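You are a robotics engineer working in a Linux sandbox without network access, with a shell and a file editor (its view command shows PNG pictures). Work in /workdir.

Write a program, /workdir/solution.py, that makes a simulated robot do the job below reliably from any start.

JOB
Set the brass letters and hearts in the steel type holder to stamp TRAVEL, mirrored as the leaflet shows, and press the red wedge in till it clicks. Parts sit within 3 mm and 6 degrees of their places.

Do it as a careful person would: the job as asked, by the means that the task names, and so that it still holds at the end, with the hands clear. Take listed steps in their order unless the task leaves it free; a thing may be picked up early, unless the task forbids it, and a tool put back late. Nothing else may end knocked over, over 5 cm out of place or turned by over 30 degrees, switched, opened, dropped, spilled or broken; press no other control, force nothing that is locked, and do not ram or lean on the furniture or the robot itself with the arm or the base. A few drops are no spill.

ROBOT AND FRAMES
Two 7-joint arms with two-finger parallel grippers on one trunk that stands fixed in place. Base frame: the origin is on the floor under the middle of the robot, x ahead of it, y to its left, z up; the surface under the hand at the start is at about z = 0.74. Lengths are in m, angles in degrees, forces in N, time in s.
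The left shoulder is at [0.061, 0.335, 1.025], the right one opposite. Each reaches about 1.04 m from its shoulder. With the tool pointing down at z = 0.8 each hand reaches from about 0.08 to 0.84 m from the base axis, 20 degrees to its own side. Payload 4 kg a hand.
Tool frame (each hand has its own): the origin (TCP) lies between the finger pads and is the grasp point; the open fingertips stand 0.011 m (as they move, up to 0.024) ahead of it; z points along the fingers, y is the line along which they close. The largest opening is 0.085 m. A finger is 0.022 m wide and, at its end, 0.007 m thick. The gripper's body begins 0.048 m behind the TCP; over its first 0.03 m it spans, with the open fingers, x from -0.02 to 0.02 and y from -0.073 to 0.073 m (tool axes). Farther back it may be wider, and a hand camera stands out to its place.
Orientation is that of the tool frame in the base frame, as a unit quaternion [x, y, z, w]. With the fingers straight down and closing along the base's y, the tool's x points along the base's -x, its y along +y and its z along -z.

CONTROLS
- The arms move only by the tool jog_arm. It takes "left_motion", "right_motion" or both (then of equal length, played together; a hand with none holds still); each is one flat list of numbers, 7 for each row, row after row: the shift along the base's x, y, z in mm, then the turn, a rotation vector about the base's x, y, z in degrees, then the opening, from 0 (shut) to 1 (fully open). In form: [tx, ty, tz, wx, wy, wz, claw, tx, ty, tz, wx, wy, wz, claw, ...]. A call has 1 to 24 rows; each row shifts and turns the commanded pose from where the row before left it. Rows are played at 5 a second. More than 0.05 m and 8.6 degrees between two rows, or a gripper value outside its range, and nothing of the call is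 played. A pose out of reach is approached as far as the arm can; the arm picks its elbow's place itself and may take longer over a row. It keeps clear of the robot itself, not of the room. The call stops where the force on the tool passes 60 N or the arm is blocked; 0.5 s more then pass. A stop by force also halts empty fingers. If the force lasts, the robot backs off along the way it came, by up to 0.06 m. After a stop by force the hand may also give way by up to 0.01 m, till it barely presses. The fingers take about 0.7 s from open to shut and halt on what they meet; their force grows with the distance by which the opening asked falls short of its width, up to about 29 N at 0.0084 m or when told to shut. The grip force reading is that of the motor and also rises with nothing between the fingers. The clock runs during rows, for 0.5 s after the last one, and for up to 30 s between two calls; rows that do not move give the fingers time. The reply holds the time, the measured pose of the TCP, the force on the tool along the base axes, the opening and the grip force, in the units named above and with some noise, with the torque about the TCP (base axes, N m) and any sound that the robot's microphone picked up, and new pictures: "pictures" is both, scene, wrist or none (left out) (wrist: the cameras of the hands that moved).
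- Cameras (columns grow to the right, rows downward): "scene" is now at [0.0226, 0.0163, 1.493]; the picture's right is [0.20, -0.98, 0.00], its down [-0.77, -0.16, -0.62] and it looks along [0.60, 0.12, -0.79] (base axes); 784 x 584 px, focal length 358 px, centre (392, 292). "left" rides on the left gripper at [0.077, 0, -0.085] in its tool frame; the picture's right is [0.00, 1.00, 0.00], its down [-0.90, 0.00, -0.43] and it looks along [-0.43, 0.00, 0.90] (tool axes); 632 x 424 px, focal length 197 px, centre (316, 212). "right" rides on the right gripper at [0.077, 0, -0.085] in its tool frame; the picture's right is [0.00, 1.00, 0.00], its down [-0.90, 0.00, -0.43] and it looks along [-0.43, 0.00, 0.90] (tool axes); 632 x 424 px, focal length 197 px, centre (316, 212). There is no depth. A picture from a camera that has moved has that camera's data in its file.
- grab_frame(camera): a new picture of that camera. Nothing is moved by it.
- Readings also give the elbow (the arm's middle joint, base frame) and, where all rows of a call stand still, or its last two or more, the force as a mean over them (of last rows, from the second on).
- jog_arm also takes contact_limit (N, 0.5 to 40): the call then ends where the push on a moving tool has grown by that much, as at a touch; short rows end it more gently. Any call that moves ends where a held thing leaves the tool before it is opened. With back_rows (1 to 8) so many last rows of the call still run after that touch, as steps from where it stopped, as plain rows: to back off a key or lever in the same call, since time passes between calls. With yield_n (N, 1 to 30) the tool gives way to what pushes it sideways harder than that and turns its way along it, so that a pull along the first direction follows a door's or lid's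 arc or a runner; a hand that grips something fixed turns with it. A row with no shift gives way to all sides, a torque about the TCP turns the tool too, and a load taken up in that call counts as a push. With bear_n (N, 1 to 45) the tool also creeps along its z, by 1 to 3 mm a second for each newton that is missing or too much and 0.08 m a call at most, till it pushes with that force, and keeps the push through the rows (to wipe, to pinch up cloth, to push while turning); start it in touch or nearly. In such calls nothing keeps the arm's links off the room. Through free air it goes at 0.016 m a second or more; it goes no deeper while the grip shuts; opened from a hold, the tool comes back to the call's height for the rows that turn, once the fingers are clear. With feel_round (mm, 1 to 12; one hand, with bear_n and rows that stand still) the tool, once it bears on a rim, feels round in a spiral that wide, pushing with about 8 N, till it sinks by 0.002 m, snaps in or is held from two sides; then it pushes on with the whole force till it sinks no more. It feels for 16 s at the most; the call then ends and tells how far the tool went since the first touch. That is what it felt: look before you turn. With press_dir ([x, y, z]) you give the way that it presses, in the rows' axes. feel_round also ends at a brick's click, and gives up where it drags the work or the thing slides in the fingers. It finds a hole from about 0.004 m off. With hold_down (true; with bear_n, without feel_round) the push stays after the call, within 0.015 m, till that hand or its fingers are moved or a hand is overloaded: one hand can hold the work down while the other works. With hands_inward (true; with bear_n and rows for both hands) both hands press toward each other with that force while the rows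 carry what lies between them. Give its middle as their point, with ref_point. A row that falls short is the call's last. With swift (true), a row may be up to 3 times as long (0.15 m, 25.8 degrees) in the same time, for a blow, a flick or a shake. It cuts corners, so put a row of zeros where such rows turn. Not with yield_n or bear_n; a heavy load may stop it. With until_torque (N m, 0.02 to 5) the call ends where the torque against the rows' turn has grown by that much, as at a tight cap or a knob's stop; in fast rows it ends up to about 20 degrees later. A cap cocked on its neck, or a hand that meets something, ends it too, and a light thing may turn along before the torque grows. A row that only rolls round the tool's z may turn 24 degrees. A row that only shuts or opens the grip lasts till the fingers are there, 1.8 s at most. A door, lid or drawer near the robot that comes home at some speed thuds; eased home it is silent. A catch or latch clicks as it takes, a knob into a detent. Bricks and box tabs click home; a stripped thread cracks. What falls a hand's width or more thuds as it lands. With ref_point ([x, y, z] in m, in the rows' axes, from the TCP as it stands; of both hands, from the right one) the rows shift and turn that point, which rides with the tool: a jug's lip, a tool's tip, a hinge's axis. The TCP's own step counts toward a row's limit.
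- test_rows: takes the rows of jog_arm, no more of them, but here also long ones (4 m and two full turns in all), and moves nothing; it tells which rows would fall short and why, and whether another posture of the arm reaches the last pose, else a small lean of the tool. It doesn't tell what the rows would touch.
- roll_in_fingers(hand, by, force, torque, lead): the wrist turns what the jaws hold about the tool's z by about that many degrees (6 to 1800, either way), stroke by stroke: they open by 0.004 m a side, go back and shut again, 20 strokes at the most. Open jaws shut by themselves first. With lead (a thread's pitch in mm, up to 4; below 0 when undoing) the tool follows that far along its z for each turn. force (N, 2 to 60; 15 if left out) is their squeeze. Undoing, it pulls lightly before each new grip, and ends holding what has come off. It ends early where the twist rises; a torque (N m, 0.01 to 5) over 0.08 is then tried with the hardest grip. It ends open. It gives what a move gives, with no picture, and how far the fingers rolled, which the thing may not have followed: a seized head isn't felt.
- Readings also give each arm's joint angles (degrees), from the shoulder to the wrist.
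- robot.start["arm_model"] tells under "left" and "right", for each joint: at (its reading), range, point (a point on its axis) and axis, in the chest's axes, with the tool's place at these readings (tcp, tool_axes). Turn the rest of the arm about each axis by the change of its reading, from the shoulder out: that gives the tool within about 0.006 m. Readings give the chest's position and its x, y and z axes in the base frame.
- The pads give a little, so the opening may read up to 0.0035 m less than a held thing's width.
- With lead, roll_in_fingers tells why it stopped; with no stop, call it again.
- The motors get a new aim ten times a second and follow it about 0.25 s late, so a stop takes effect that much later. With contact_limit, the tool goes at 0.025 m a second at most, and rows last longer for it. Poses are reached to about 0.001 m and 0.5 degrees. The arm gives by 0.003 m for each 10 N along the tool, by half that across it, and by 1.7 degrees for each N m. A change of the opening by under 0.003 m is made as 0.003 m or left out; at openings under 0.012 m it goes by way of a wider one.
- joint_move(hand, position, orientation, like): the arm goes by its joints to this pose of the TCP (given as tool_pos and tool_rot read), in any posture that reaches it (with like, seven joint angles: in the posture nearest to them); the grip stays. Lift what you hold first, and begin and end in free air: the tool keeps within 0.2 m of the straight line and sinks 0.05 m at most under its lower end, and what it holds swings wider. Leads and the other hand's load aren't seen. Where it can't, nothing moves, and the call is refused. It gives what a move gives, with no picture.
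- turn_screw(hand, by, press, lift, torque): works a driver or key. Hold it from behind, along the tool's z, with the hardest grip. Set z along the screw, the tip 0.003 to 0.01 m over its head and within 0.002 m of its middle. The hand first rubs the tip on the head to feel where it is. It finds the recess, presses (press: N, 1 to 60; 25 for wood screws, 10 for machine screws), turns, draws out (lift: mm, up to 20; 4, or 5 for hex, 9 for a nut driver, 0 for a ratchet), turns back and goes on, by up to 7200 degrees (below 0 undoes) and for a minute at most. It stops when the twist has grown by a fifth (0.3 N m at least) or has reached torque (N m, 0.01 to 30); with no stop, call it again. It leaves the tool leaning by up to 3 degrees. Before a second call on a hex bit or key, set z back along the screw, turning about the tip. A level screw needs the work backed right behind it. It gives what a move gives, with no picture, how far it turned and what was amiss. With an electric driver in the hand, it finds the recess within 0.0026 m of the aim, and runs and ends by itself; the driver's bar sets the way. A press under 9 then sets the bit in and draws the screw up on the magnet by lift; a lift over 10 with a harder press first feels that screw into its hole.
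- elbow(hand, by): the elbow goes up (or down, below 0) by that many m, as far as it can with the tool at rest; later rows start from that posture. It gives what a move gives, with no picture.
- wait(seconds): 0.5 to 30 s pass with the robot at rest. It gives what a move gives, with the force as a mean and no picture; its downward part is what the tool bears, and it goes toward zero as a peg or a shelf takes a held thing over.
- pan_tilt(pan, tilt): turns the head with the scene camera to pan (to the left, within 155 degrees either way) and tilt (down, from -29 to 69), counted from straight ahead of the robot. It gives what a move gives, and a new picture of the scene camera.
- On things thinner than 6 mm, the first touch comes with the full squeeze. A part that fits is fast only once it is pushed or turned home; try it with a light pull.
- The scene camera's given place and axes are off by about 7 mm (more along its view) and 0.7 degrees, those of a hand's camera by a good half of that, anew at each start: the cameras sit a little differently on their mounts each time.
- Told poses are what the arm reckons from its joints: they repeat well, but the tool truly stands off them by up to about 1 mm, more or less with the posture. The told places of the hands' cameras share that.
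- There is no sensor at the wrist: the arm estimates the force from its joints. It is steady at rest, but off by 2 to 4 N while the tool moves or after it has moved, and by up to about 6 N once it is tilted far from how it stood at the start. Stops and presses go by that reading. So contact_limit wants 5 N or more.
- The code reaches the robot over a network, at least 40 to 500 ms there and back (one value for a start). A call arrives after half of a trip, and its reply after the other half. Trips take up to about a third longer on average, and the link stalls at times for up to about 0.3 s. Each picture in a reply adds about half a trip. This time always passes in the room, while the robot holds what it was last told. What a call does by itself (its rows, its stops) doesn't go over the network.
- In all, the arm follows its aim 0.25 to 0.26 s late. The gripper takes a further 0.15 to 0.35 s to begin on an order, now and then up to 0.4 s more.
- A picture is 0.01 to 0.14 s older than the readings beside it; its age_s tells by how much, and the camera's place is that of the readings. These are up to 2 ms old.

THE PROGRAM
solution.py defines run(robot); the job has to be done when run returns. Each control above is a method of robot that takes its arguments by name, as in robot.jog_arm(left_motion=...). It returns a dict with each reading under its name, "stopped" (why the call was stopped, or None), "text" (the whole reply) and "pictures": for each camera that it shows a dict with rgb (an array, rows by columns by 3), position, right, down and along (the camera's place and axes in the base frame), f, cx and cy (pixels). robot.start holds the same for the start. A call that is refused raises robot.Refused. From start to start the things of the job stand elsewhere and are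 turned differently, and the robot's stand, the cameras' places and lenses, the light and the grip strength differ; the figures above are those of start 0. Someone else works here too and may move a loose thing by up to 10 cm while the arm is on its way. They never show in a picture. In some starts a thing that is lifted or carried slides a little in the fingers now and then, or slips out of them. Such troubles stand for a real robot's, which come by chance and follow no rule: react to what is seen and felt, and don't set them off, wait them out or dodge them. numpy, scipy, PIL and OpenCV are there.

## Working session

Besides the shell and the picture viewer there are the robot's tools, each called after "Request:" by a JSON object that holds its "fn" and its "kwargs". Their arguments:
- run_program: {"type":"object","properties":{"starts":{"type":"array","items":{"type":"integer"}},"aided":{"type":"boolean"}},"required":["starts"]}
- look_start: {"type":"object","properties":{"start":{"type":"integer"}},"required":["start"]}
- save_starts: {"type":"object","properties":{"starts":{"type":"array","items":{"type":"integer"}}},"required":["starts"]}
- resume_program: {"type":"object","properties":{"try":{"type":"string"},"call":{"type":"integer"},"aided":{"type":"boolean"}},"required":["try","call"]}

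Start 0 reads:
time_s: 0.0
left_tool_pos: [0.4377, 0.1431, 1.077]
left_tool_rot: [0.001, 1.0, 0.0, 0.001]
left_contact_force: [0.0, 0.0, 0.0]
left_wrist_torque: [0.0, 0.0, 0.0]
left_finger_gap: 0.0851
left_grasp_force: 0.0
left_joint angles: [8.6, 16.9, -24.3, 82.4, 6.9, 82.1, 147.2]
left_elbow: [0.1788, 0.3178, 1.4279]
right_tool_pos: [0.4897, -0.2357, 1.0022]
right_tool_rot: [0.001, 1.0, 0.0, 0.001]
right_contact_force: [0.0, 0.0, 0.0]
right_wrist_torque: [0.0, 0.0, 0.0]
right_finger_gap: 0.0851
right_grasp_force: 0.0
right_joint angles: [-24.9, 31.7, -59.9, 88.7, 28.0, 75.8, 141.7]
right_elbow: [0.2529, -0.4289, 1.3859]
chest position: [0.0001, -0.0001, 1.0248]
chest axes: [[1.0, -0.0004, 0.0], [0.0004, 1.0, 0.0], [0.0, 0.0, 1.0]]
head pan, tilt: [11.7, 51.9]
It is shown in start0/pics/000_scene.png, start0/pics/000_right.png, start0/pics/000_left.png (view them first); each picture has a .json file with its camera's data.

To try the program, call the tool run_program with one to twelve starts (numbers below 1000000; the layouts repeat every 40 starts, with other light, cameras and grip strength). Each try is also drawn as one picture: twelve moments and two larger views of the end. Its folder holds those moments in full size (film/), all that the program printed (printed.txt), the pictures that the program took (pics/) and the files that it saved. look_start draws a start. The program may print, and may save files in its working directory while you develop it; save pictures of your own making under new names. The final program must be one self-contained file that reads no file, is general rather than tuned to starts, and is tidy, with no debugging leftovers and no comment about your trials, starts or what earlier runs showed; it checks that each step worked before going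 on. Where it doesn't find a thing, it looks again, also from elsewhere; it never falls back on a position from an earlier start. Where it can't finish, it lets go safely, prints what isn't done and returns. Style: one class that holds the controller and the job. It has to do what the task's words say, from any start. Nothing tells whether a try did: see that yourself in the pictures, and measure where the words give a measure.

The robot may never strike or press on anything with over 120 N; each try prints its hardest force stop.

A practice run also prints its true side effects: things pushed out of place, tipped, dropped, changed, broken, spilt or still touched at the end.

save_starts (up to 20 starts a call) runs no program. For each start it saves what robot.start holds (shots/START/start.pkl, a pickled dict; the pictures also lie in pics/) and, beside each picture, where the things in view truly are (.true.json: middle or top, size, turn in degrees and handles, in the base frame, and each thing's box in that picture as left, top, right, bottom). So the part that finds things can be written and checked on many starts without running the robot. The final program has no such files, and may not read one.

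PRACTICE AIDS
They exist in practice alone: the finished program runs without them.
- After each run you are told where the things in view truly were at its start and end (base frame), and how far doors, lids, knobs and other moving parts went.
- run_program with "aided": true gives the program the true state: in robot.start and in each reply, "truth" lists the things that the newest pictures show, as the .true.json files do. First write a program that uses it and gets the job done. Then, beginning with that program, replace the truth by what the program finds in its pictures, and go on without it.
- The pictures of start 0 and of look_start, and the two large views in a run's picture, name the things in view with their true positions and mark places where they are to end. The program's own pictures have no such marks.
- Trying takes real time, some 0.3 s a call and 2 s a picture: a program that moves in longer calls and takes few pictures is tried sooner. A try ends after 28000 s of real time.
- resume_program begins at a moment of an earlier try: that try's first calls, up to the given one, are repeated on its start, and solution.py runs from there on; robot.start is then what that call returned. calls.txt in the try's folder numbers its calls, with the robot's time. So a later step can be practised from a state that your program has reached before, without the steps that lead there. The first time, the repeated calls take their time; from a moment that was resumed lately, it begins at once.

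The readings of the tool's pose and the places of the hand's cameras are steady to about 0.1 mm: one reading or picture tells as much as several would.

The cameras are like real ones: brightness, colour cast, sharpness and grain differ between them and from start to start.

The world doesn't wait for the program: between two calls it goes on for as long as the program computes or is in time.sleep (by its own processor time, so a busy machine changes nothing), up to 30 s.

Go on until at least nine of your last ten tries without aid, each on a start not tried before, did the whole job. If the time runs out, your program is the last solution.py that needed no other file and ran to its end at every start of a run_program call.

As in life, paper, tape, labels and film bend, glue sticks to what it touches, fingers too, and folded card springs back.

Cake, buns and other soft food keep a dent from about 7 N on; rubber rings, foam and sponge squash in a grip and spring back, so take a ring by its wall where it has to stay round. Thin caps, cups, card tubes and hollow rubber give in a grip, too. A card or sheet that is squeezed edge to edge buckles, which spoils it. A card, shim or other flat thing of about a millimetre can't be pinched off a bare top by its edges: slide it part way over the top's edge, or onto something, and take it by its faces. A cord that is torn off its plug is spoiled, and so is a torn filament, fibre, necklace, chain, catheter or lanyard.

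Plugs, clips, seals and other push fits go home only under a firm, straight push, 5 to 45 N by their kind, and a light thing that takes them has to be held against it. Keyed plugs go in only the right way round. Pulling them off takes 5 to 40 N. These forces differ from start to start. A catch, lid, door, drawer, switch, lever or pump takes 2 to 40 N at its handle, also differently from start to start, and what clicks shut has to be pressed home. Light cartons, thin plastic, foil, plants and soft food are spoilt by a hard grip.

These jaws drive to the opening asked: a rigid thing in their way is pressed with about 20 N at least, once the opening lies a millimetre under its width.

```bash
cd /workdir; ls -laR . | head -50; cat start0/pics/*.json; nproc; python3 -V
```

```text
.:
total 16
drwxr-xr-x  4 agent agent 4096 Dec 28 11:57 .
drwxr-xr-x 22 root  root  4096 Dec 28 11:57 ..
drwxr-xr-x  2 agent agent 4096 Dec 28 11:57 pics
drwxr-xr-x  3 agent agent 4096 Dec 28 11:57 start0

./pics:
total 8
drwxr-xr-x 2 agent agent 4096 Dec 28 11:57 .
drwxr-xr-x 4 agent agent 4096 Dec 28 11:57 ..

./start0:
total 12
drwxr-xr-x 3 agent agent 4096 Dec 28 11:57 .
drwxr-xr-x 4 agent agent 4096 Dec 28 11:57 ..
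drwxr-xr-x 2 agent agent 4096 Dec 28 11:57 pics

./start0/pics:
total 1532
drwxr-xr-x 2 agent agent   4096 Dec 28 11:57 .
drwxr-xr-x 3 agent agent   4096 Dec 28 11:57 ..
-rw-r--r-- 1 agent agent    197 Jan  1  1970 000_left.json
-rw-r--r-- 1 agent agent 394598 Jan  1  1970 000_left.png
-rw-r--r-- 1 agent agent    196 Jan  1  1970 000_right.json
-rw-r--r-- 1 agent agent 388843 Jan  1  1970 000_right.png
-rw-r--r-- 1 agent agent    197 Jan  1  1970 000_scene.json
-rw-r--r-- 1 agent agent 757789 Jan  1  1970 000_scene.png
{"position": [0.3609, 0.1438, 1.1614], "right": [0.0026, 1.0, -0.0002], "down": [0.9014, -0.0022, 0.4329], "along": [0.4329, -0.0014, -0.9014], "f": 196.8, "cx": 316.0, "cy": 212.0, "age_s": 0.104}{"position": [0.4125, -0.2354, 1.0874], "right": [0.0034, 1.0, 0.0005], "down": [0.9017, -0.0033, 0.4323], "along": [0.4323, -0.001, -0.9017], "f": 196.8, "cx": 316.0, "cy": 212.0, "age_s": 0.097}{"position": [0.0226, 0.0163, 1.493], "right": [0.2021, -0.9794, 0.0], "down": [-0.7704, -0.1589, -0.6174], "along": [0.6047, 0.1248, -0.7866], "f": 357.6, "cx": 392.0, "cy": 292.0, "age_s": 0.106}2
Python 3.13.15
```

View /workdir/start0/pics/000_scene.png

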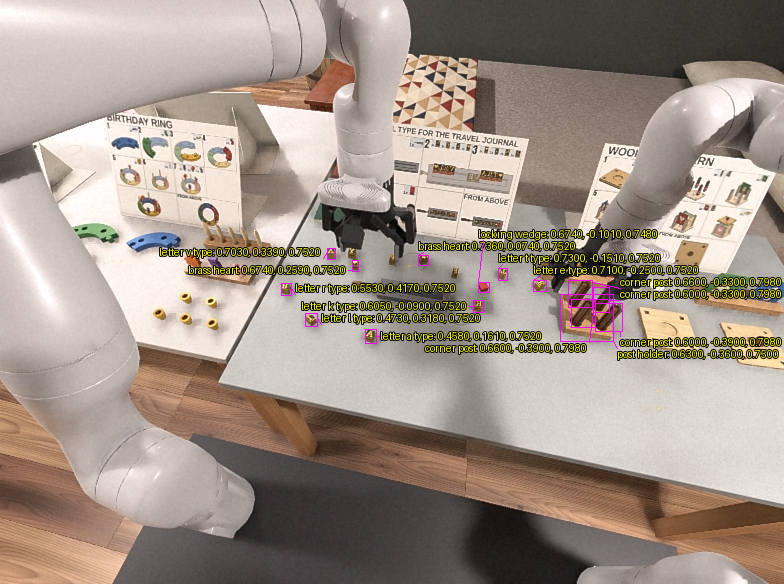

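View /workdir/start0/pics/000_right.png

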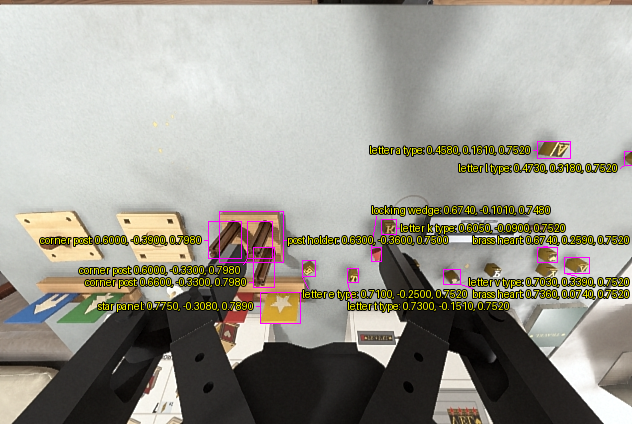

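View /workdir/start0/pics/000_left.png

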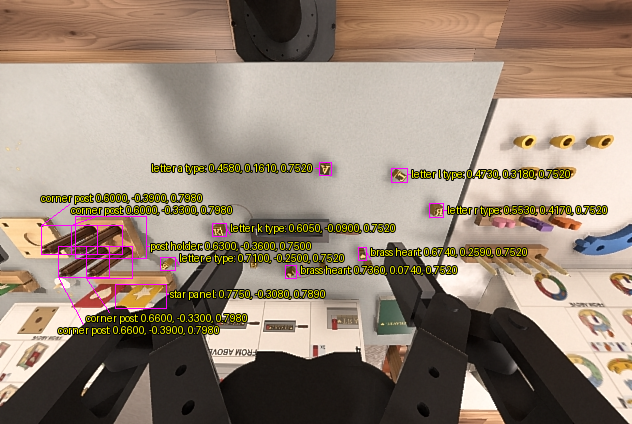

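Request:
{"fn": "save_starts", "kwargs": {"starts": [0,1,2,3,4,5,6,7,8,9,10,11,12,13,14,15,16,17,18,19]}}

```text
shots/0: start.pkl, pics/000_scene.true.json, pics/000_right.true.json, pics/000_left.true.json
shots/1: start.pkl, pics/000_scene.true.json, pics/000_right.true.json, pics/000_left.true.json
shots/2: start.pkl, pics/000_scene.true.json, pics/000_right.true.json, pics/000_left.true.json
shots/3: start.pkl, pics/000_scene.true.json, pics/000_right.true.json, pics/000_left.true.json
shots/4: start.pkl, pics/000_scene.true.json, pics/000_right.true.json, pics/000_left.true.json
shots/5: start.pkl, pics/000_scene.true.json, pics/000_right.true.json, pics/000_left.true.json
shots/6: start.pkl, pics/000_scene.true.json, pics/000_right.true.json, pics/000_left.true.json
shots/7: start.pkl, pics/000_scene.true.json, pics/000_right.true.json, pics/000_left.true.json
shots/8: start.pkl, pics/000_scene.true.json, pics/000_right.true.json, pics/000_left.true.json
shots/9: start.pkl, pics/000_scene.true.json, pics/000_right.true.json, pics/000_left.true.json
shots/10: start.pkl, pics/000_scene.true.json, pics/000_right.true.json, pics/000_left.true.json
shots/11: start.pkl, pics/000_scene.true.json, pics/000_right.true.json, pics/000_left.true.json
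shots/12: start.pkl, pics/000_scene.true.json, pics/000_right.true.json, pics/000_left.true.json
shots/13: start.pkl, pics/000_scene.true.json, pics/000_right.true.json, pics/000_left.true.json
shots/14: start.pkl, pics/000_scene.true.json, pics/000_right.true.json, pics/000_left.true.json
shots/15: start.pkl, pics/000_scene.true.json, pics/000_right.true.json, pics/000_left.true.json
shots/16: start.pkl, pics/000_scene.true.json, pics/000_right.true.json, pics/000_left.true.json
shots/17: start.pkl, pics/000_scene.true.json, pics/000_right.true.json, pics/000_left.true.json
shots/18: start.pkl, pics/000_scene.true.json, pics/000_right.true.json, pics/000_left.true.json
shots/19: start.pkl, pics/000_scene.true.json, pics/000_right.true.json, pics/000_left.true.json
```

Request:
{"fn": "look_start", "kwargs": {"start": 1}}

```text
time_s: 0.0
left_tool_pos: [0.5393, 0.3203, 1.0018]
left_tool_rot: [0.0, 1.0, 0.0, 0.0]
left_contact_force: [0.0, 0.0, 0.0]
left_wrist_torque: [0.0, 0.0, 0.0]
left_finger_gap: 0.0852
left_grasp_force: 0.0
left_joint angles: [-27.5, 33.1, -48.5, 81.1, 24.8, 76.9, 158.1]
left_elbow: [0.257, 0.441, 1.3801]
right_tool_pos: [0.4254, -0.1742, 1.0682]
right_tool_rot: [0.0, 1.0, 0.001, 0.001]
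right_contact_force: [0.0, 0.0, 0.0]
right_wrist_torque: [0.0, 0.0, 0.0]
right_finger_gap: 0.0852
right_grasp_force: 0.0
right_joint angles: [-11.5, 17.4, -46.5, 87.5, 12.7, 80.5, 144.2]
right_elbow: [0.1772, -0.3611, 1.428]
chest position: [-0.0002, 0.0001, 1.0247]
chest axes: [[1.0, -0.0004, 0.0], [0.0004, 1.0, 0.0], [0.0, 0.0, 1.0]]
head pan, tilt: [7.3, 54.7]
pictures: runs/002_start1/pics/000_scene.png, runs/002_start1/pics/000_right.png, runs/002_start1/pics/000_left.png
```

```bash
cd /workdir; ls -R shots/0 runs; cat shots/0/pics/000_scene.true.json; echo; cat shots/0/pics/000_left.true.json; python3 -c "
import pickle
s=pickle.load(open('shots/0/start.pkl','rb'))
for k,v in s.items():
    if k=='pictures':
        for c,p in v.items(): print(c,{a:(b if a!='rgb' else b.shape) for a,b in p.items()})
    else: print(k,repr(v))
"
```

```text
runs:
002_start1

runs/002_start1:
pics

runs/002_start1/pics:
000_left.json
000_left.png
000_right.json
000_right.png
000_scene.json
000_scene.png

shots/0:
pics
start.pkl

shots/0/pics:
000_left.json
000_left.png
000_left.true.json
000_right.json
000_right.png
000_right.true.json
000_scene.json
000_scene.png
000_scene.true.json
{"time_s": 0.0, "things": [{"name": "brass heart", "centre": [0.674, 0.259, 0.752], "size": [0.015, 0.022, 0.023], "yaw": -76.0, "tilt": 0, "foot_top_z": [0.74, 0.763], "box": [352, 260, 358, 271]}, {"name": "letter l type", "centre": [0.473, 0.318, 0.752], "size": [0.017, 0.022, 0.023], "yaw": 149.0, "tilt": 0, "foot_top_z": [0.74, 0.763], "box": [305, 313, 317, 326]}, {"name": "letter e type", "centre": [0.71, -0.25, 0.752], "size": [0.017, 0.022, 0.023], "yaw": 37.0, "tilt": 0, "foot_top_z": [0.74, 0.763], "box": [533, 280, 546, 291]}, {"name": "letter v type", "centre": [0.703, 0.339, 0.752], "size":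 [0.02, 0.022, 0.023], "yaw": 103.0, "tilt": 0, "foot_top_z": [0.74, 0.763], "box": [327, 248, 335, 259]}, {"name": "letter a type", "centre": [0.458, 0.161, 0.752], "size": [0.02, 0.022, 0.023], "yaw": -96.0, "tilt": 0, "foot_top_z": [0.74, 0.763], "box": [365, 329, 376, 343]}, {"name": "letter r type", "centre": [0.553, 0.417, 0.752], "size": [0.018, 0.022, 0.023], "yaw": 100.0, "tilt": 0, "foot_top_z": [0.74, 0.763], "box": [281, 283, 291, 295]}, {"name": "letter t type", "centre": [0.73, -0.151, 0.752], "size": [0.016, 0.022, 0.023], "yaw": 79.0, "tilt": 0, "foot_top_z": [0.74, 0.763], "box": [498, 268, 507, 280]}, {"name": "brass heart", "centre": [0.736, 0.074, 0.752], "size": [0.015, 0.022, 0.023], "yaw": -147.0, "tilt": 0, "foot_top_z": [0.74, 0.763], "box": [418, 255, 428, 265]}, {"name": "locking wedge", "centre": [0.674, -0.101, 0.748], "size": [0.016, 0.022, 0.021], "yaw": 117.0, "tilt": 90, "foot_top_z": [0.74, 0.756], "box": [478, 282, 489, 292]}, {"name": "corner post", "centre": [0.6, -0.33, 0.798], "size": [0.018, 0.018, 0.106], "yaw": -90.0, "tilt": 0, "foot_top_z": [0.745, 0.851], "box": [571, 299, 595, 327]}, {"name": "corner post", "centre": [0.6, -0.39, 0.798], "size": [0.018, 0.018, 0.106], "yaw": -90.0, "tilt": 0, "foot_top_z": [0.745, 0.851], "box": [595, 303, 622, 331]}, {"name": "corner post", "centre": [0.66, -0.33, 0.798], "size": [0.018, 0.018, 0.106], "yaw": -90.0, "tilt": 0, "foot_top_z": [0.745, 0.851], "box": [568, 280, 592, 307]}, {"name": "corner post", "centre": [0.66, -0.39, 0.798], "size": [0.018, 0.018, 0.106], "yaw": -90.0, "tilt": 0, "foot_top_z": [0.745, 0.851], "box": [593, 287, 609, 312]}, {"name": "letter k type", "centre": [0.605, -0.09, 0.752], "size": [0.02, 0.022, 0.023], "yaw": -88.0, "tilt": 0, "foot_top_z": [0.74, 0.763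], "box": [473, 300, 483, 312]}, {"name": "post holder", "centre": [0.63, -0.36, 0.75], "size": [0.11, 0.11, 0.021], "yaw": -90.0, "tilt": 0, "foot_top_z": [0.74, 0.761], "box": [560, 294, 613, 341]}, {"name": "star panel", "centre": [0.775, -0.308, 0.789], "size": [0.073, 0.004, 0.089], "yaw": -90.0, "tilt": 0, "foot_top_z": [0.744, 0.833]}]}
{"time_s": 0.0, "things": [{"name": "brass heart", "centre": [0.674, 0.259, 0.752], "size": [0.015, 0.022, 0.023], "yaw": -76.0, "tilt": 0, "foot_top_z": [0.74, 0.763], "box": [358, 247, 366, 260]}, {"name": "letter l type", "centre": [0.473, 0.318, 0.752], "size": [0.017, 0.022, 0.023], "yaw": 149.0, "tilt": 0, "foot_top_z": [0.74, 0.763], "box": [391, 168, 407, 182]}, {"name": "letter e type", "centre": [0.71, -0.25, 0.752], "size": [0.017, 0.022, 0.023], "yaw": 37.0, "tilt": 0, "foot_top_z": [0.74, 0.763], "box": [160, 257, 175, 270]}, {"name": "letter v type", "centre": [0.703, 0.339, 0.752], "size": [0.02, 0.022, 0.023], "yaw": 103.0, "tilt": 0, "foot_top_z": [0.74, 0.763]}, {"name": "letter a type", "centre": [0.458, 0.161, 0.752], "size": [0.02, 0.022, 0.023], "yaw": -96.0, "tilt": 0, "foot_top_z": [0.74, 0.763], "box": [319, 162, 331, 175]}, {"name": "letter r type", "centre": [0.553, 0.417, 0.752], "size": [0.018, 0.022, 0.023], "yaw": 100.0, "tilt": 0, "foot_top_z": [0.74, 0.763], "box": [429, 203, 443, 217]}, {"name": "letter t type", "centre": [0.73, -0.151, 0.752], "size": [0.016, 0.022, 0.023], "yaw": 79.0, "tilt": 0, "foot_top_z": [0.74, 0.763]}, {"name": "brass heart", "centre": [0.736, 0.074, 0.752], "size": [0.015, 0.022, 0.023], "yaw": -147.0, "tilt": 0, "foot_top_z": [0.74, 0.763], "box": [285, 265, 296, 278]}, {"name": "locking wedge", "centre": [0.674, -0.101, 0.748], "size": [0.016, 0.022, 0.021], "yaw": 117.0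, "tilt": 90, "foot_top_z": [0.74, 0.756]}, {"name": "corner post", "centre": [0.6, -0.33, 0.798], "size": [0.018, 0.018, 0.106], "yaw": -90.0, "tilt": 0, "foot_top_z": [0.745, 0.851], "box": [71, 225, 122, 254]}, {"name": "corner post", "centre": [0.6, -0.39, 0.798], "size": [0.018, 0.018, 0.106], "yaw": -90.0, "tilt": 0, "foot_top_z": [0.745, 0.851], "box": [41, 225, 97, 254]}, {"name": "corner post", "centre": [0.66, -0.33, 0.798], "size": [0.018, 0.018, 0.106], "yaw": -90.0, "tilt": 0, "foot_top_z": [0.745, 0.851], "box": [86, 246, 132, 278]}, {"name": "corner post", "centre": [0.66, -0.39, 0.798], "size": [0.018, 0.018, 0.106], "yaw": -90.0, "tilt": 0, "foot_top_z": [0.745, 0.851], "box": [58, 246, 109, 277]}, {"name": "letter k type", "centre": [0.605, -0.09, 0.752], "size": [0.02, 0.022, 0.023], "yaw": -88.0, "tilt": 0, "foot_top_z": [0.74, 0.763], "box": [212, 223, 226, 236]}, {"name": "post holder", "centre": [0.63, -0.36, 0.75], "size": [0.11, 0.11, 0.021], "yaw": -90.0, "tilt": 0, "foot_top_z": [0.74, 0.761], "box": [75, 216, 146, 258]}, {"name": "star panel", "centre": [0.775, -0.308, 0.789], "size": [0.073, 0.004, 0.089], "yaw": -90.0, "tilt": 0, "foot_top_z": [0.744, 0.833], "box": [115, 284, 166, 308]}]}stopped None
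text 'time_s: 0.0\nleft_tool_pos: [0.4377, 0.1431, 1.077]\nleft_tool_rot: [0.001, 1.0, 0.0, 0.001]\nleft_contact_force: [0.0, 0.0, 0.0]\nleft_wrist_torque: [0.0, 0.0, 0.0]\nleft_finger_gap: 0.0851\nleft_grasp_force: 0.0\nleft_joint angles: [8.6, 16.9, -24.3, 82.4, 6.9, 82.1, 147.2]\nleft_elbow: [0.1788, 0.3178, 1.4279]\nright_tool_pos: [0.4897, -0.2357, 1.0022]\nright_tool_rot: [0.001, 1.0, 0.0, 0.001]\nright_contact_force: [0.0, 0.0, 0.0]\nright_wrist_torque: [0.0, 0.0, 0.0]\nright_finger_gap: 0.0851\nright_grasp_force: 0.0\nright_joint angles: [-24.9, 31.7, -59.9, 88.7, 28.0, 75.8, 141.7]\nright_elbow: [0.2529, -0.4289, 1.3859]\nchest position: [0.0001, -0.0001, 1.0248]\nchest axes: [[1.0, -0.0004, 0.0], [0.0004, 1.0, 0.0], [0.0, 0.0, 1.0]]\nhead pan, tilt: [11.7, 51.9]'
time_s 0.0
left_tool_pos [0.4377, 0.1431, 1.077]
left_tool_rot [0.001, 1.0, 0.0, 0.001]
left_contact_force [0.0, 0.0, 0.0]
left_wrist_torque [0.0, 0.0, 0.0]
left_finger_gap 0.0851
left_grasp_force 0.0
left_joint angles [8.6, 16.9, -24.3, 82.4, 6.9, 82.1, 147.2]
left_elbow [0.1788, 0.3178, 1.4279]
right_tool_pos [0.4897, -0.2357, 1.0022]
right_tool_rot [0.001, 1.0, 0.0, 0.001]
right_contact_force [0.0, 0.0, 0.0]
right_wrist_torque [0.0, 0.0, 0.0]
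right_finger_gap 0.0851
right_grasp_force 0.0
right_joint angles [-24.9, 31.7, -59.9, 88.7, 28.0, 75.8, 141.7]
right_elbow [0.2529, -0.4289, 1.3859]
chest position [0.0001, -0.0001, 1.0248]
chest axes [[1.0, -0.0004, 0.0], [0.0004, 1.0, 0.0], [0.0, 0.0, 1.0]]
head pan, tilt [11.7, 51.9]
scene {'position': array([0.0226, 0.0163, 1.493 ]), 'right': array([ 0.2021, -0.9794,  0.    ]), 'down': array([-0.7704, -0.1589, -0.6174]), 'along': array([ 0.6047,  0.1248, -0.7866]), 'f': 357.6, 'cx': 392.0, 'cy': 292.0, 'age_s': 0.106, 'rgb': (584, 784, 3)}
right {'position': array([ 0.4125, -0.2354,  1.0874]), 'right': array([3.4e-03, 1.0e+00, 5.0e-04]), 'down': array([ 0.9017, -0.0033,  0.4323]), 'along': array([ 0.4323, -0.001 , -0.9017]), 'f': 196.8, 'cx': 316.0, 'cy': 212.0, 'age_s': 0.097, 'rgb': (424, 632, 3)}
left {'position': array([0.3609, 0.1438, 1.1614]), 'right': array([ 2.6e-03,  1.0e+00, -2.0e-04]), 'down': array([ 0.9014, -0.0022,  0.4329]), 'along': array([ 0.4329, -0.0014, -0.9014]), 'f': 196.8, 'cx': 316.0, 'cy': 212.0, 'age_s': 0.104, 'rgb': (424, 632, 3)}
arm_model {'left': {'at': [8.57, 16.86, -24.27, 82.39, 6.94, 82.14, 147.17], 'range': [[-175.0, 175.0], [-126.0, 126.0], [-175.0, 175.0], [2.0, 145.0], [-175.0, 175.0], [-117.0, 117.0], [-175.0, 175.0]], 'point': [[0.06, 0.33, -0.1284], [0.0608, 0.3353, 0.0], [0.1221, 0.3325, 0.2013], [0.1791, 0.3181, 0.4034], [0.3492, 0.2007, 0.376], [0.4373, 0.1436, 0.3617], [0.4374, 0.1434, 0.1942]], 'axis': [[0.0, 0.0, -1.0], [0.149, 0.9888, 0.0], [0.2868, -0.0432, 0.957], [0.5249, 0.8428, -0.1192], [0.8323, -0.5375, -0.1352], [0.5426, 0.84, 0.0006], [0.0015, -0.0003, -1.0]], 'slides': [False, False, False, False, False, False, False], 'tcp': [0.4377, 0.1433, 0.0522], 'tool_axes': [[-1.0, 0.0005, -0.0015], [0.0005, 1.0, -0.0003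], [0.0015, -0.0003, -1.0]]}, 'right': {'at': [-24.9, 31.74, -59.86, 88.68, 28.02, 75.8, 141.75], 'range': [[-175.0, 175.0], [-126.0, 126.0], [-175.0, 175.0], [2.0, 145.0], [-175.0, 175.0], [-117.0, 117.0], [-175.0, 175.0]], 'point': [[0.06, -0.33, -0.1284], [0.0577, -0.3349, 0.0], [0.1555, -0.3873, 0.1789], [0.2529, -0.429, 0.3607], [0.4089, -0.2992, 0.3127], [0.4896, -0.2356, 0.2868], [0.4896, -0.2354, 0.1193]], 'axis': [[0.0, 0.0, 1.0], [0.4211, 0.907, 0.0], [-0.4772, 0.2215, -0.8504], [-0.4557, 0.7651, 0.455], [-0.7623, -0.5993, 0.2444], [-0.6182, 0.786, -0.0006], [-0.0011, -0.0001, 1.0]], 'slides': [False, False, False, False, False, False, False], 'tcp': [0.4898, -0.2354, -0.0227], 'tool_axes': [[-1.0, 0.0011, -0.0011], [0.0011, 1.0, 0.0001], [0.0011, 0.0001, -1.0]]}}
```

View /workdir/runs/002_start1/pics/000_scene.png

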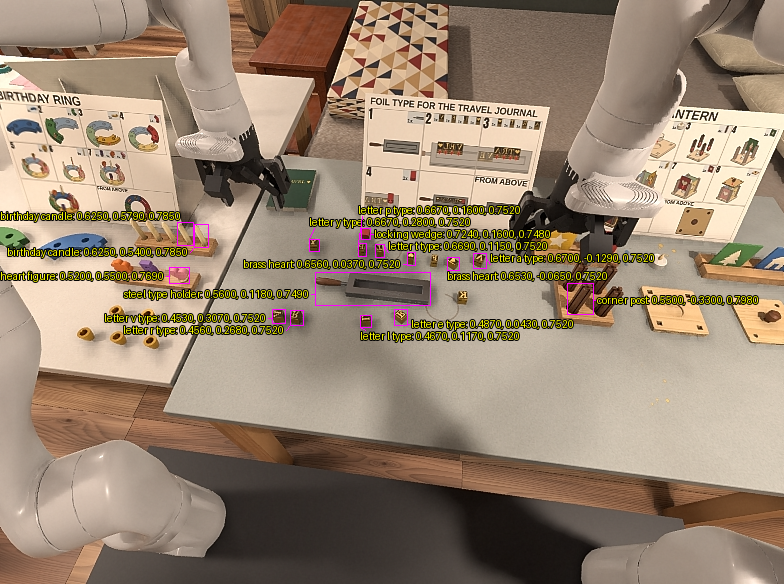

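```bash
cd /workdir; mkdir -p tmp; cat > lst.py <<'E'
import json,sys,glob
for s in map(int,sys.argv[1:]):
    th={}
    for f in glob.glob(f'shots/{s}/pics/*.true.json'):
        for t in json.load(open(f))['things']:
            th[(t['name'],tuple(t.get('centre',t.get('top',[]))))]=t
    print('start',s)
    for k in sorted(th):
        t=th[k]
        print('  ',{a:b for a,b in t.items() if a!='box'})
E
python3 lst.py 1 2 3
python3 -c "
from PIL import Image
im=Image.open('shots/1/pics/000_scene.png').crop((250,80,580,340)).resize((1320,1040),Image.LANCZOS);im.save('tmp/a.png')"
```

```text
start 1
   {'name': 'birthday candle', 'centre': [0.625, 0.54, 0.785], 'size': [0.012, 0.012, 0.08], 'yaw': 180.0, 'tilt': 0, 'foot_top_z': [0.745, 0.825]}
   {'name': 'birthday candle', 'centre': [0.625, 0.579, 0.785], 'size': [0.012, 0.012, 0.08], 'yaw': 180.0, 'tilt': 0, 'foot_top_z': [0.745, 0.825]}
   {'name': 'brass heart', 'centre': [0.653, -0.065, 0.752], 'size': [0.015, 0.022, 0.023], 'yaw': -34.0, 'tilt': 0, 'foot_top_z': [0.74, 0.763]}
   {'name': 'brass heart', 'centre': [0.656, 0.037, 0.752], 'size': [0.015, 0.022, 0.023], 'yaw': 90.0, 'tilt': 0, 'foot_top_z': [0.74, 0.763]}
   {'name': 'corner post', 'centre': [0.55, -0.33, 0.798], 'size': [0.018, 0.018, 0.106], 'yaw': -90.0, 'tilt': 0, 'foot_top_z': [0.745, 0.851]}
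   {'name': 'heart figure', 'centre': [0.52, 0.55, 0.769], 'size': [0.042, 0.022, 0.048], 'yaw': -90.0, 'tilt': 0, 'foot_top_z': [0.745, 0.793]}
   {'name': 'letter a type', 'centre': [0.67, -0.129, 0.752], 'size': [0.02, 0.022, 0.023], 'yaw': -113.0, 'tilt': 0, 'foot_top_z': [0.74, 0.763]}
   {'name': 'letter e type', 'centre': [0.487, 0.043, 0.752], 'size': [0.017, 0.022, 0.023], 'yaw': 145.0, 'tilt': 0, 'foot_top_z': [0.74, 0.763]}
   {'name': 'letter l type', 'centre': [0.467, 0.117, 0.752], 'size': [0.017, 0.022, 0.023], 'yaw': -168.0, 'tilt': 0, 'foot_top_z': [0.74, 0.763]}
   {'name': 'letter p type', 'centre': [0.667, 0.16, 0.752], 'size': [0.016, 0.022, 0.023], 'yaw': -88.0, 'tilt': 0, 'foot_top_z': [0.74, 0.763]}
   {'name': 'letter r type', 'centre': [0.456, 0.268, 0.752], 'size': [0.018, 0.022, 0.023], 'yaw': 89.0, 'tilt': 0, 'foot_top_z': [0.74, 0.763]}
   {'name': 'letter t type', 'centre': [0.669, 0.115, 0.752], 'size': [0.016, 0.022, 0.023], 'yaw': 109.0, 'tilt': 0, 'foot_top_z': [0.74, 0.763]}
   {'name': 'letter v type', 'centre': [0.453, 0.307, 0.752], 'size': [0.02, 0.022, 0.023], 'yaw': 18.0, 'tilt': 0, 'foot_top_z': [0.74, 0.763]}
   {'name': 'letter y type', 'centre': [0.667, 0.28, 0.752], 'size': [0.02, 0.022, 0.023], 'yaw': -86.0, 'tilt': 0, 'foot_top_z': [0.74, 0.763]}
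   {'name': 'locking wedge', 'centre': [0.724, 0.16, 0.748], 'size': [0.016, 0.022, 0.021], 'yaw': -92.0, 'tilt': 90, 'foot_top_z': [0.74, 0.756]}
   {'name': 'steel type holder', 'centre': [0.56, 0.118, 0.749], 'size': [0.265, 0.058, 0.019], 'yaw': -90.0, 'tilt': 0, 'foot_top_z': [0.74, 0.758]}
start 2
   {'name': 'birthday candle', 'centre': [0.625, 0.49, 0.785], 'size': [0.012, 0.012, 0.08], 'yaw': 180.0, 'tilt': 0, 'foot_top_z': [0.745, 0.825]}
   {'name': 'brass heart', 'centre': [0.432, 0.132, 0.752], 'size': [0.015, 0.022, 0.023], 'yaw': -171.0, 'tilt': 0, 'foot_top_z': [0.74, 0.763]}
   {'name': 'brass heart', 'centre': [0.482, -0.166, 0.752], 'size': [0.015, 0.022, 0.023], 'yaw': -137.0, 'tilt': 0, 'foot_top_z': [0.74, 0.763]}
   {'name': 'corner post', 'centre': [0.55, -0.38, 0.798], 'size': [0.018, 0.018, 0.106], 'yaw': -90.0, 'tilt': 0, 'foot_top_z': [0.745, 0.851]}
   {'name': 'heart figure', 'centre': [0.52, 0.5, 0.769], 'size': [0.042, 0.022, 0.048], 'yaw': -90.0, 'tilt': 0, 'foot_top_z': [0.745, 0.793]}
   {'name': 'letter a type', 'centre': [0.491, -0.044, 0.752], 'size': [0.02, 0.022, 0.023], 'yaw': 71.0, 'tilt': 0, 'foot_top_z': [0.74, 0.763]}
   {'name': 'letter e type', 'centre': [0.601, -0.279, 0.752], 'size': [0.017, 0.022, 0.023], 'yaw': 146.0, 'tilt': 0, 'foot_top_z': [0.74, 0.763]}
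   {'name': 'letter k type', 'centre': [0.555, -0.14, 0.752], 'size': [0.02, 0.022, 0.023], 'yaw': -88.0, 'tilt': 0, 'foot_top_z': [0.74, 0.763]}
   {'name': 'letter l type', 'centre': [0.459, 0.011, 0.752], 'size': [0.017, 0.022, 0.023], 'yaw': -3.0, 'tilt': 0, 'foot_top_z': [0.74, 0.763]}
   {'name': 'letter p type', 'centre': [0.667, 0.11, 0.752], 'size': [0.016, 0.022, 0.023], 'yaw': -88.0, 'tilt': 0, 'foot_top_z': [0.74, 0.763]}
   {'name': 'letter r type', 'centre': [0.582, 0.28, 0.752], 'size': [0.018, 0.022, 0.023], 'yaw': 9.0, 'tilt': 0, 'foot_top_z': [0.74, 0.763]}
   {'name': 'letter t type', 'centre': [0.638, 0.044, 0.752], 'size': [0.016, 0.022, 0.023], 'yaw': 145.0, 'tilt': 0, 'foot_top_z': [0.74, 0.763]}
   {'name': 'letter v type', 'centre': [0.505, 0.277, 0.752], 'size': [0.02, 0.022, 0.023], 'yaw': -111.0, 'tilt': 0, 'foot_top_z': [0.74, 0.763]}
   {'name': 'letter y type', 'centre': [0.667, 0.23, 0.752], 'size': [0.02, 0.022, 0.023], 'yaw': -86.0, 'tilt': 0, 'foot_top_z': [0.74, 0.763]}
   {'name': 'locking wedge', 'centre': [0.497, 0.2, 0.748], 'size': [0.016, 0.022, 0.021], 'yaw': 7.0, 'tilt': 90, 'foot_top_z': [0.74, 0.756]}
   {'name': 'steel type holder', 'centre': [0.56, 0.068, 0.749], 'size': [0.265, 0.058, 0.019], 'yaw': -90.0, 'tilt': 0, 'foot_top_z': [0.74, 0.758]}
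start 3
   {'name': 'brass heart', 'centre': [0.514, 0.336, 0.752], 'size': [0.015, 0.022, 0.023], 'yaw': 115.0, 'tilt': 0, 'foot_top_z': [0.74, 0.763]}
   {'name': 'brass heart', 'centre': [0.609, -0.232, 0.752], 'size': [0.015, 0.022, 0.023], 'yaw': -108.0, 'tilt': 0, 'foot_top_z': [0.74, 0.763]}
   {'name': 'corner post', 'centre': [0.55, -0.43, 0.798], 'size': [0.018, 0.018, 0.106], 'yaw': -90.0, 'tilt': 0, 'foot_top_z': [0.745, 0.851]}
   {'name': 'corner post', 'centre': [0.61, -0.43, 0.798], 'size': [0.018, 0.018, 0.106], 'yaw': -90.0, 'tilt': 0, 'foot_top_z': [0.745, 0.851]}
   {'name': 'letter a type', 'centre': [0.672, 0.003, 0.752], 'size': [0.02, 0.022, 0.023], 'yaw': 68.0, 'tilt': 0, 'foot_top_z': [0.74, 0.763]}
   {'name': 'letter e type', 'centre': [0.461, -0.14, 0.752], 'size': [0.017, 0.022, 0.023], 'yaw': -88.0, 'tilt': 0, 'foot_top_z': [0.74, 0.763]}
   {'name': 'letter f type', 'centre': [0.655, -0.12, 0.752], 'size': [0.016, 0.022, 0.023], 'yaw': -93.0, 'tilt': 0, 'foot_top_z': [0.74, 0.763]}
   {'name': 'letter k type', 'centre': [0.555, -0.19, 0.752], 'size': [0.02, 0.022, 0.023], 'yaw': -88.0, 'tilt': 0, 'foot_top_z': [0.74, 0.763]}
   {'name': 'letter l type', 'centre': [0.62, 0.151, 0.752], 'size': [0.017, 0.022, 0.023], 'yaw': 125.0, 'tilt': 0, 'foot_top_z': [0.74, 0.763]}
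   {'name': 'letter p type', 'centre': [0.667, 0.06, 0.752], 'size': [0.016, 0.022, 0.023], 'yaw': -88.0, 'tilt': 0, 'foot_top_z': [0.74, 0.763]}
   {'name': 'letter r type', 'centre': [0.623, 0.052, 0.752], 'size': [0.018, 0.022, 0.023], 'yaw': 179.0, 'tilt': 0, 'foot_top_z': [0.74, 0.763]}
   {'name': 'letter t type', 'centre': [0.494, -0.31, 0.752], 'size': [0.016, 0.022, 0.023], 'yaw': 93.0, 'tilt': 0, 'foot_top_z': [0.74, 0.763]}
   {'name': 'letter v type', 'centre': [0.653, 0.235, 0.752], 'size': [0.02, 0.022, 0.023], 'yaw': -94.0, 'tilt': 0, 'foot_top_z': [0.74, 0.763]}
   {'name': 'letter y type', 'centre': [0.667, 0.18, 0.752], 'size': [0.02, 0.022, 0.023], 'yaw': -86.0, 'tilt': 0, 'foot_top_z': [0.74, 0.763]}
   {'name': 'locking wedge', 'centre': [0.609, 0.231, 0.748], 'size': [0.016, 0.022, 0.021], 'yaw': -173.0, 'tilt': 90, 'foot_top_z': [0.74, 0.756]}
   {'name': 'steel type holder', 'centre': [0.56, 0.018, 0.749], 'size': [0.265, 0.058, 0.019], 'yaw': -90.0, 'tilt': 0, 'foot_top_z': [0.74, 0.758]}
```

View /workdir/tmp/a.png

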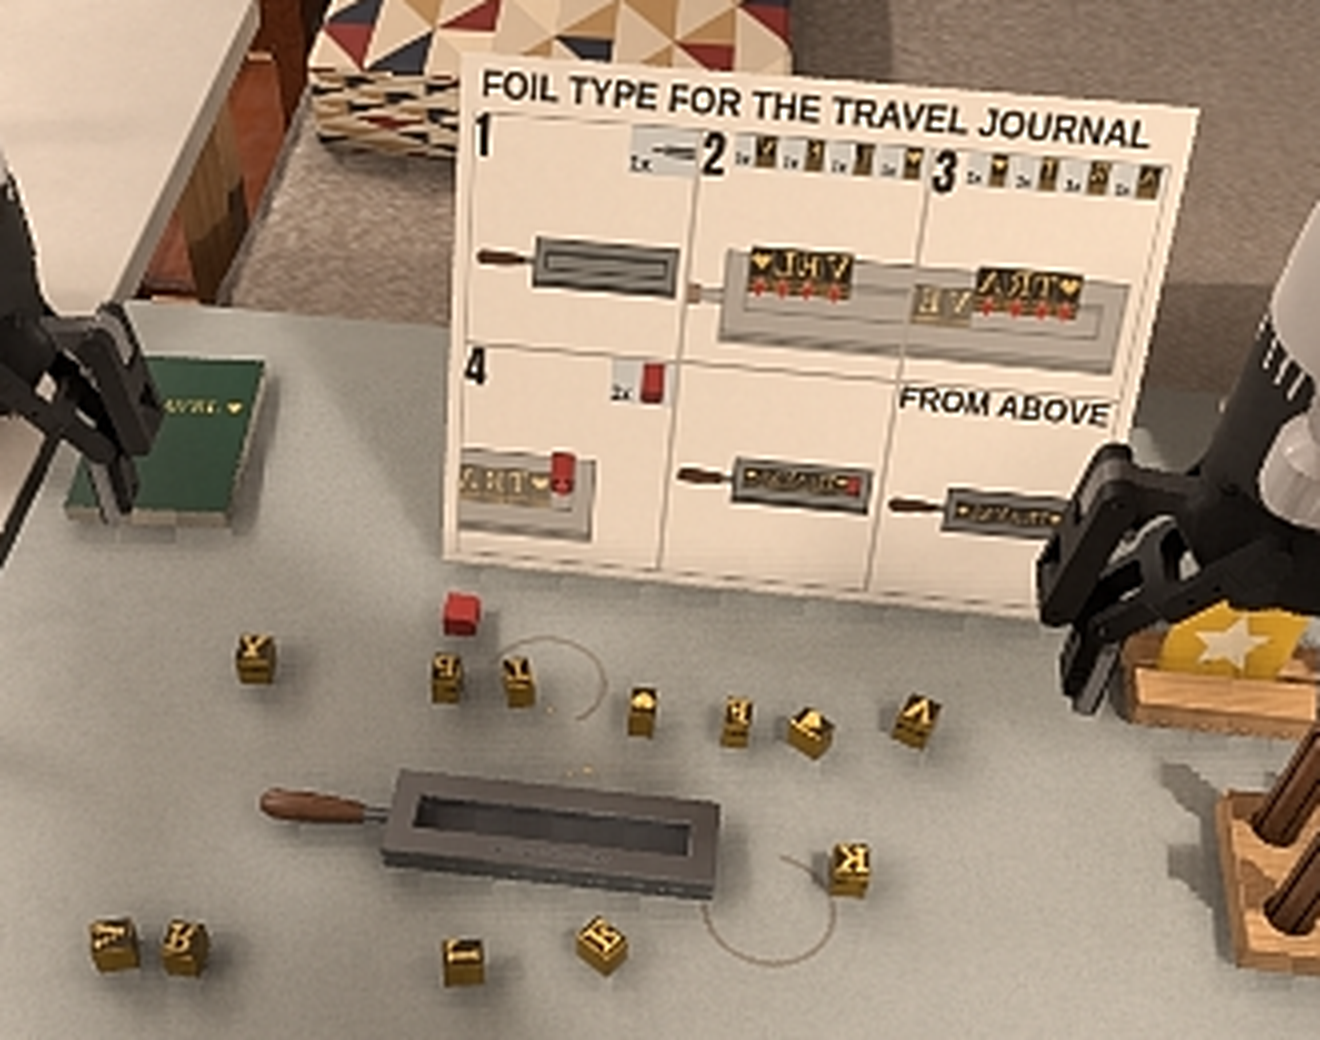

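Request:
{"fn": "save_starts", "kwargs": {"starts": [20,21,22,23,24,25,26,27,28,29,30,31,32,33,34,35,36,37,38,39]}}

```text
shots/20: start.pkl, pics/000_scene.true.json, pics/000_right.true.json, pics/000_left.true.json
shots/21: start.pkl, pics/000_scene.true.json, pics/000_right.true.json, pics/000_left.true.json
shots/22: start.pkl, pics/000_scene.true.json, pics/000_right.true.json, pics/000_left.true.json
shots/23: start.pkl, pics/000_scene.true.json, pics/000_right.true.json, pics/000_left.true.json
shots/24: start.pkl, pics/000_scene.true.json, pics/000_right.true.json, pics/000_left.true.json
shots/25: start.pkl, pics/000_scene.true.json, pics/000_right.true.json, pics/000_left.true.json
shots/26: start.pkl, pics/000_scene.true.json, pics/000_right.true.json, pics/000_left.true.json
shots/27: start.pkl, pics/000_scene.true.json, pics/000_right.true.json, pics/000_left.true.json
shots/28: start.pkl, pics/000_scene.true.json, pics/000_right.true.json, pics/000_left.true.json
shots/29: start.pkl, pics/000_scene.true.json, pics/000_right.true.json, pics/000_left.true.json
shots/30: start.pkl, pics/000_scene.true.json, pics/000_right.true.json, pics/000_left.true.json
shots/31: start.pkl, pics/000_scene.true.json, pics/000_right.true.json, pics/000_left.true.json
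shots/32: start.pkl, pics/000_scene.true.json, pics/000_right.true.json, pics/000_left.true.json
shots/33: start.pkl, pics/000_scene.true.json, pics/000_right.true.json, pics/000_left.true.json
shots/34: start.pkl, pics/000_scene.true.json, pics/000_right.true.json, pics/000_left.true.json
shots/35: start.pkl, pics/000_scene.true.json, pics/000_right.true.json, pics/000_left.true.json
shots/36: start.pkl, pics/000_scene.true.json, pics/000_right.true.json, pics/000_left.true.json
shots/37: start.pkl, pics/000_scene.true.json, pics/000_right.true.json, pics/000_left.true.json
shots/38: start.pkl, pics/000_scene.true.json, pics/000_right.true.json, pics/000_left.true.json
shots/39: start.pkl, pics/000_scene.true.json, pics/000_right.true.json, pics/000_left.true.json
```

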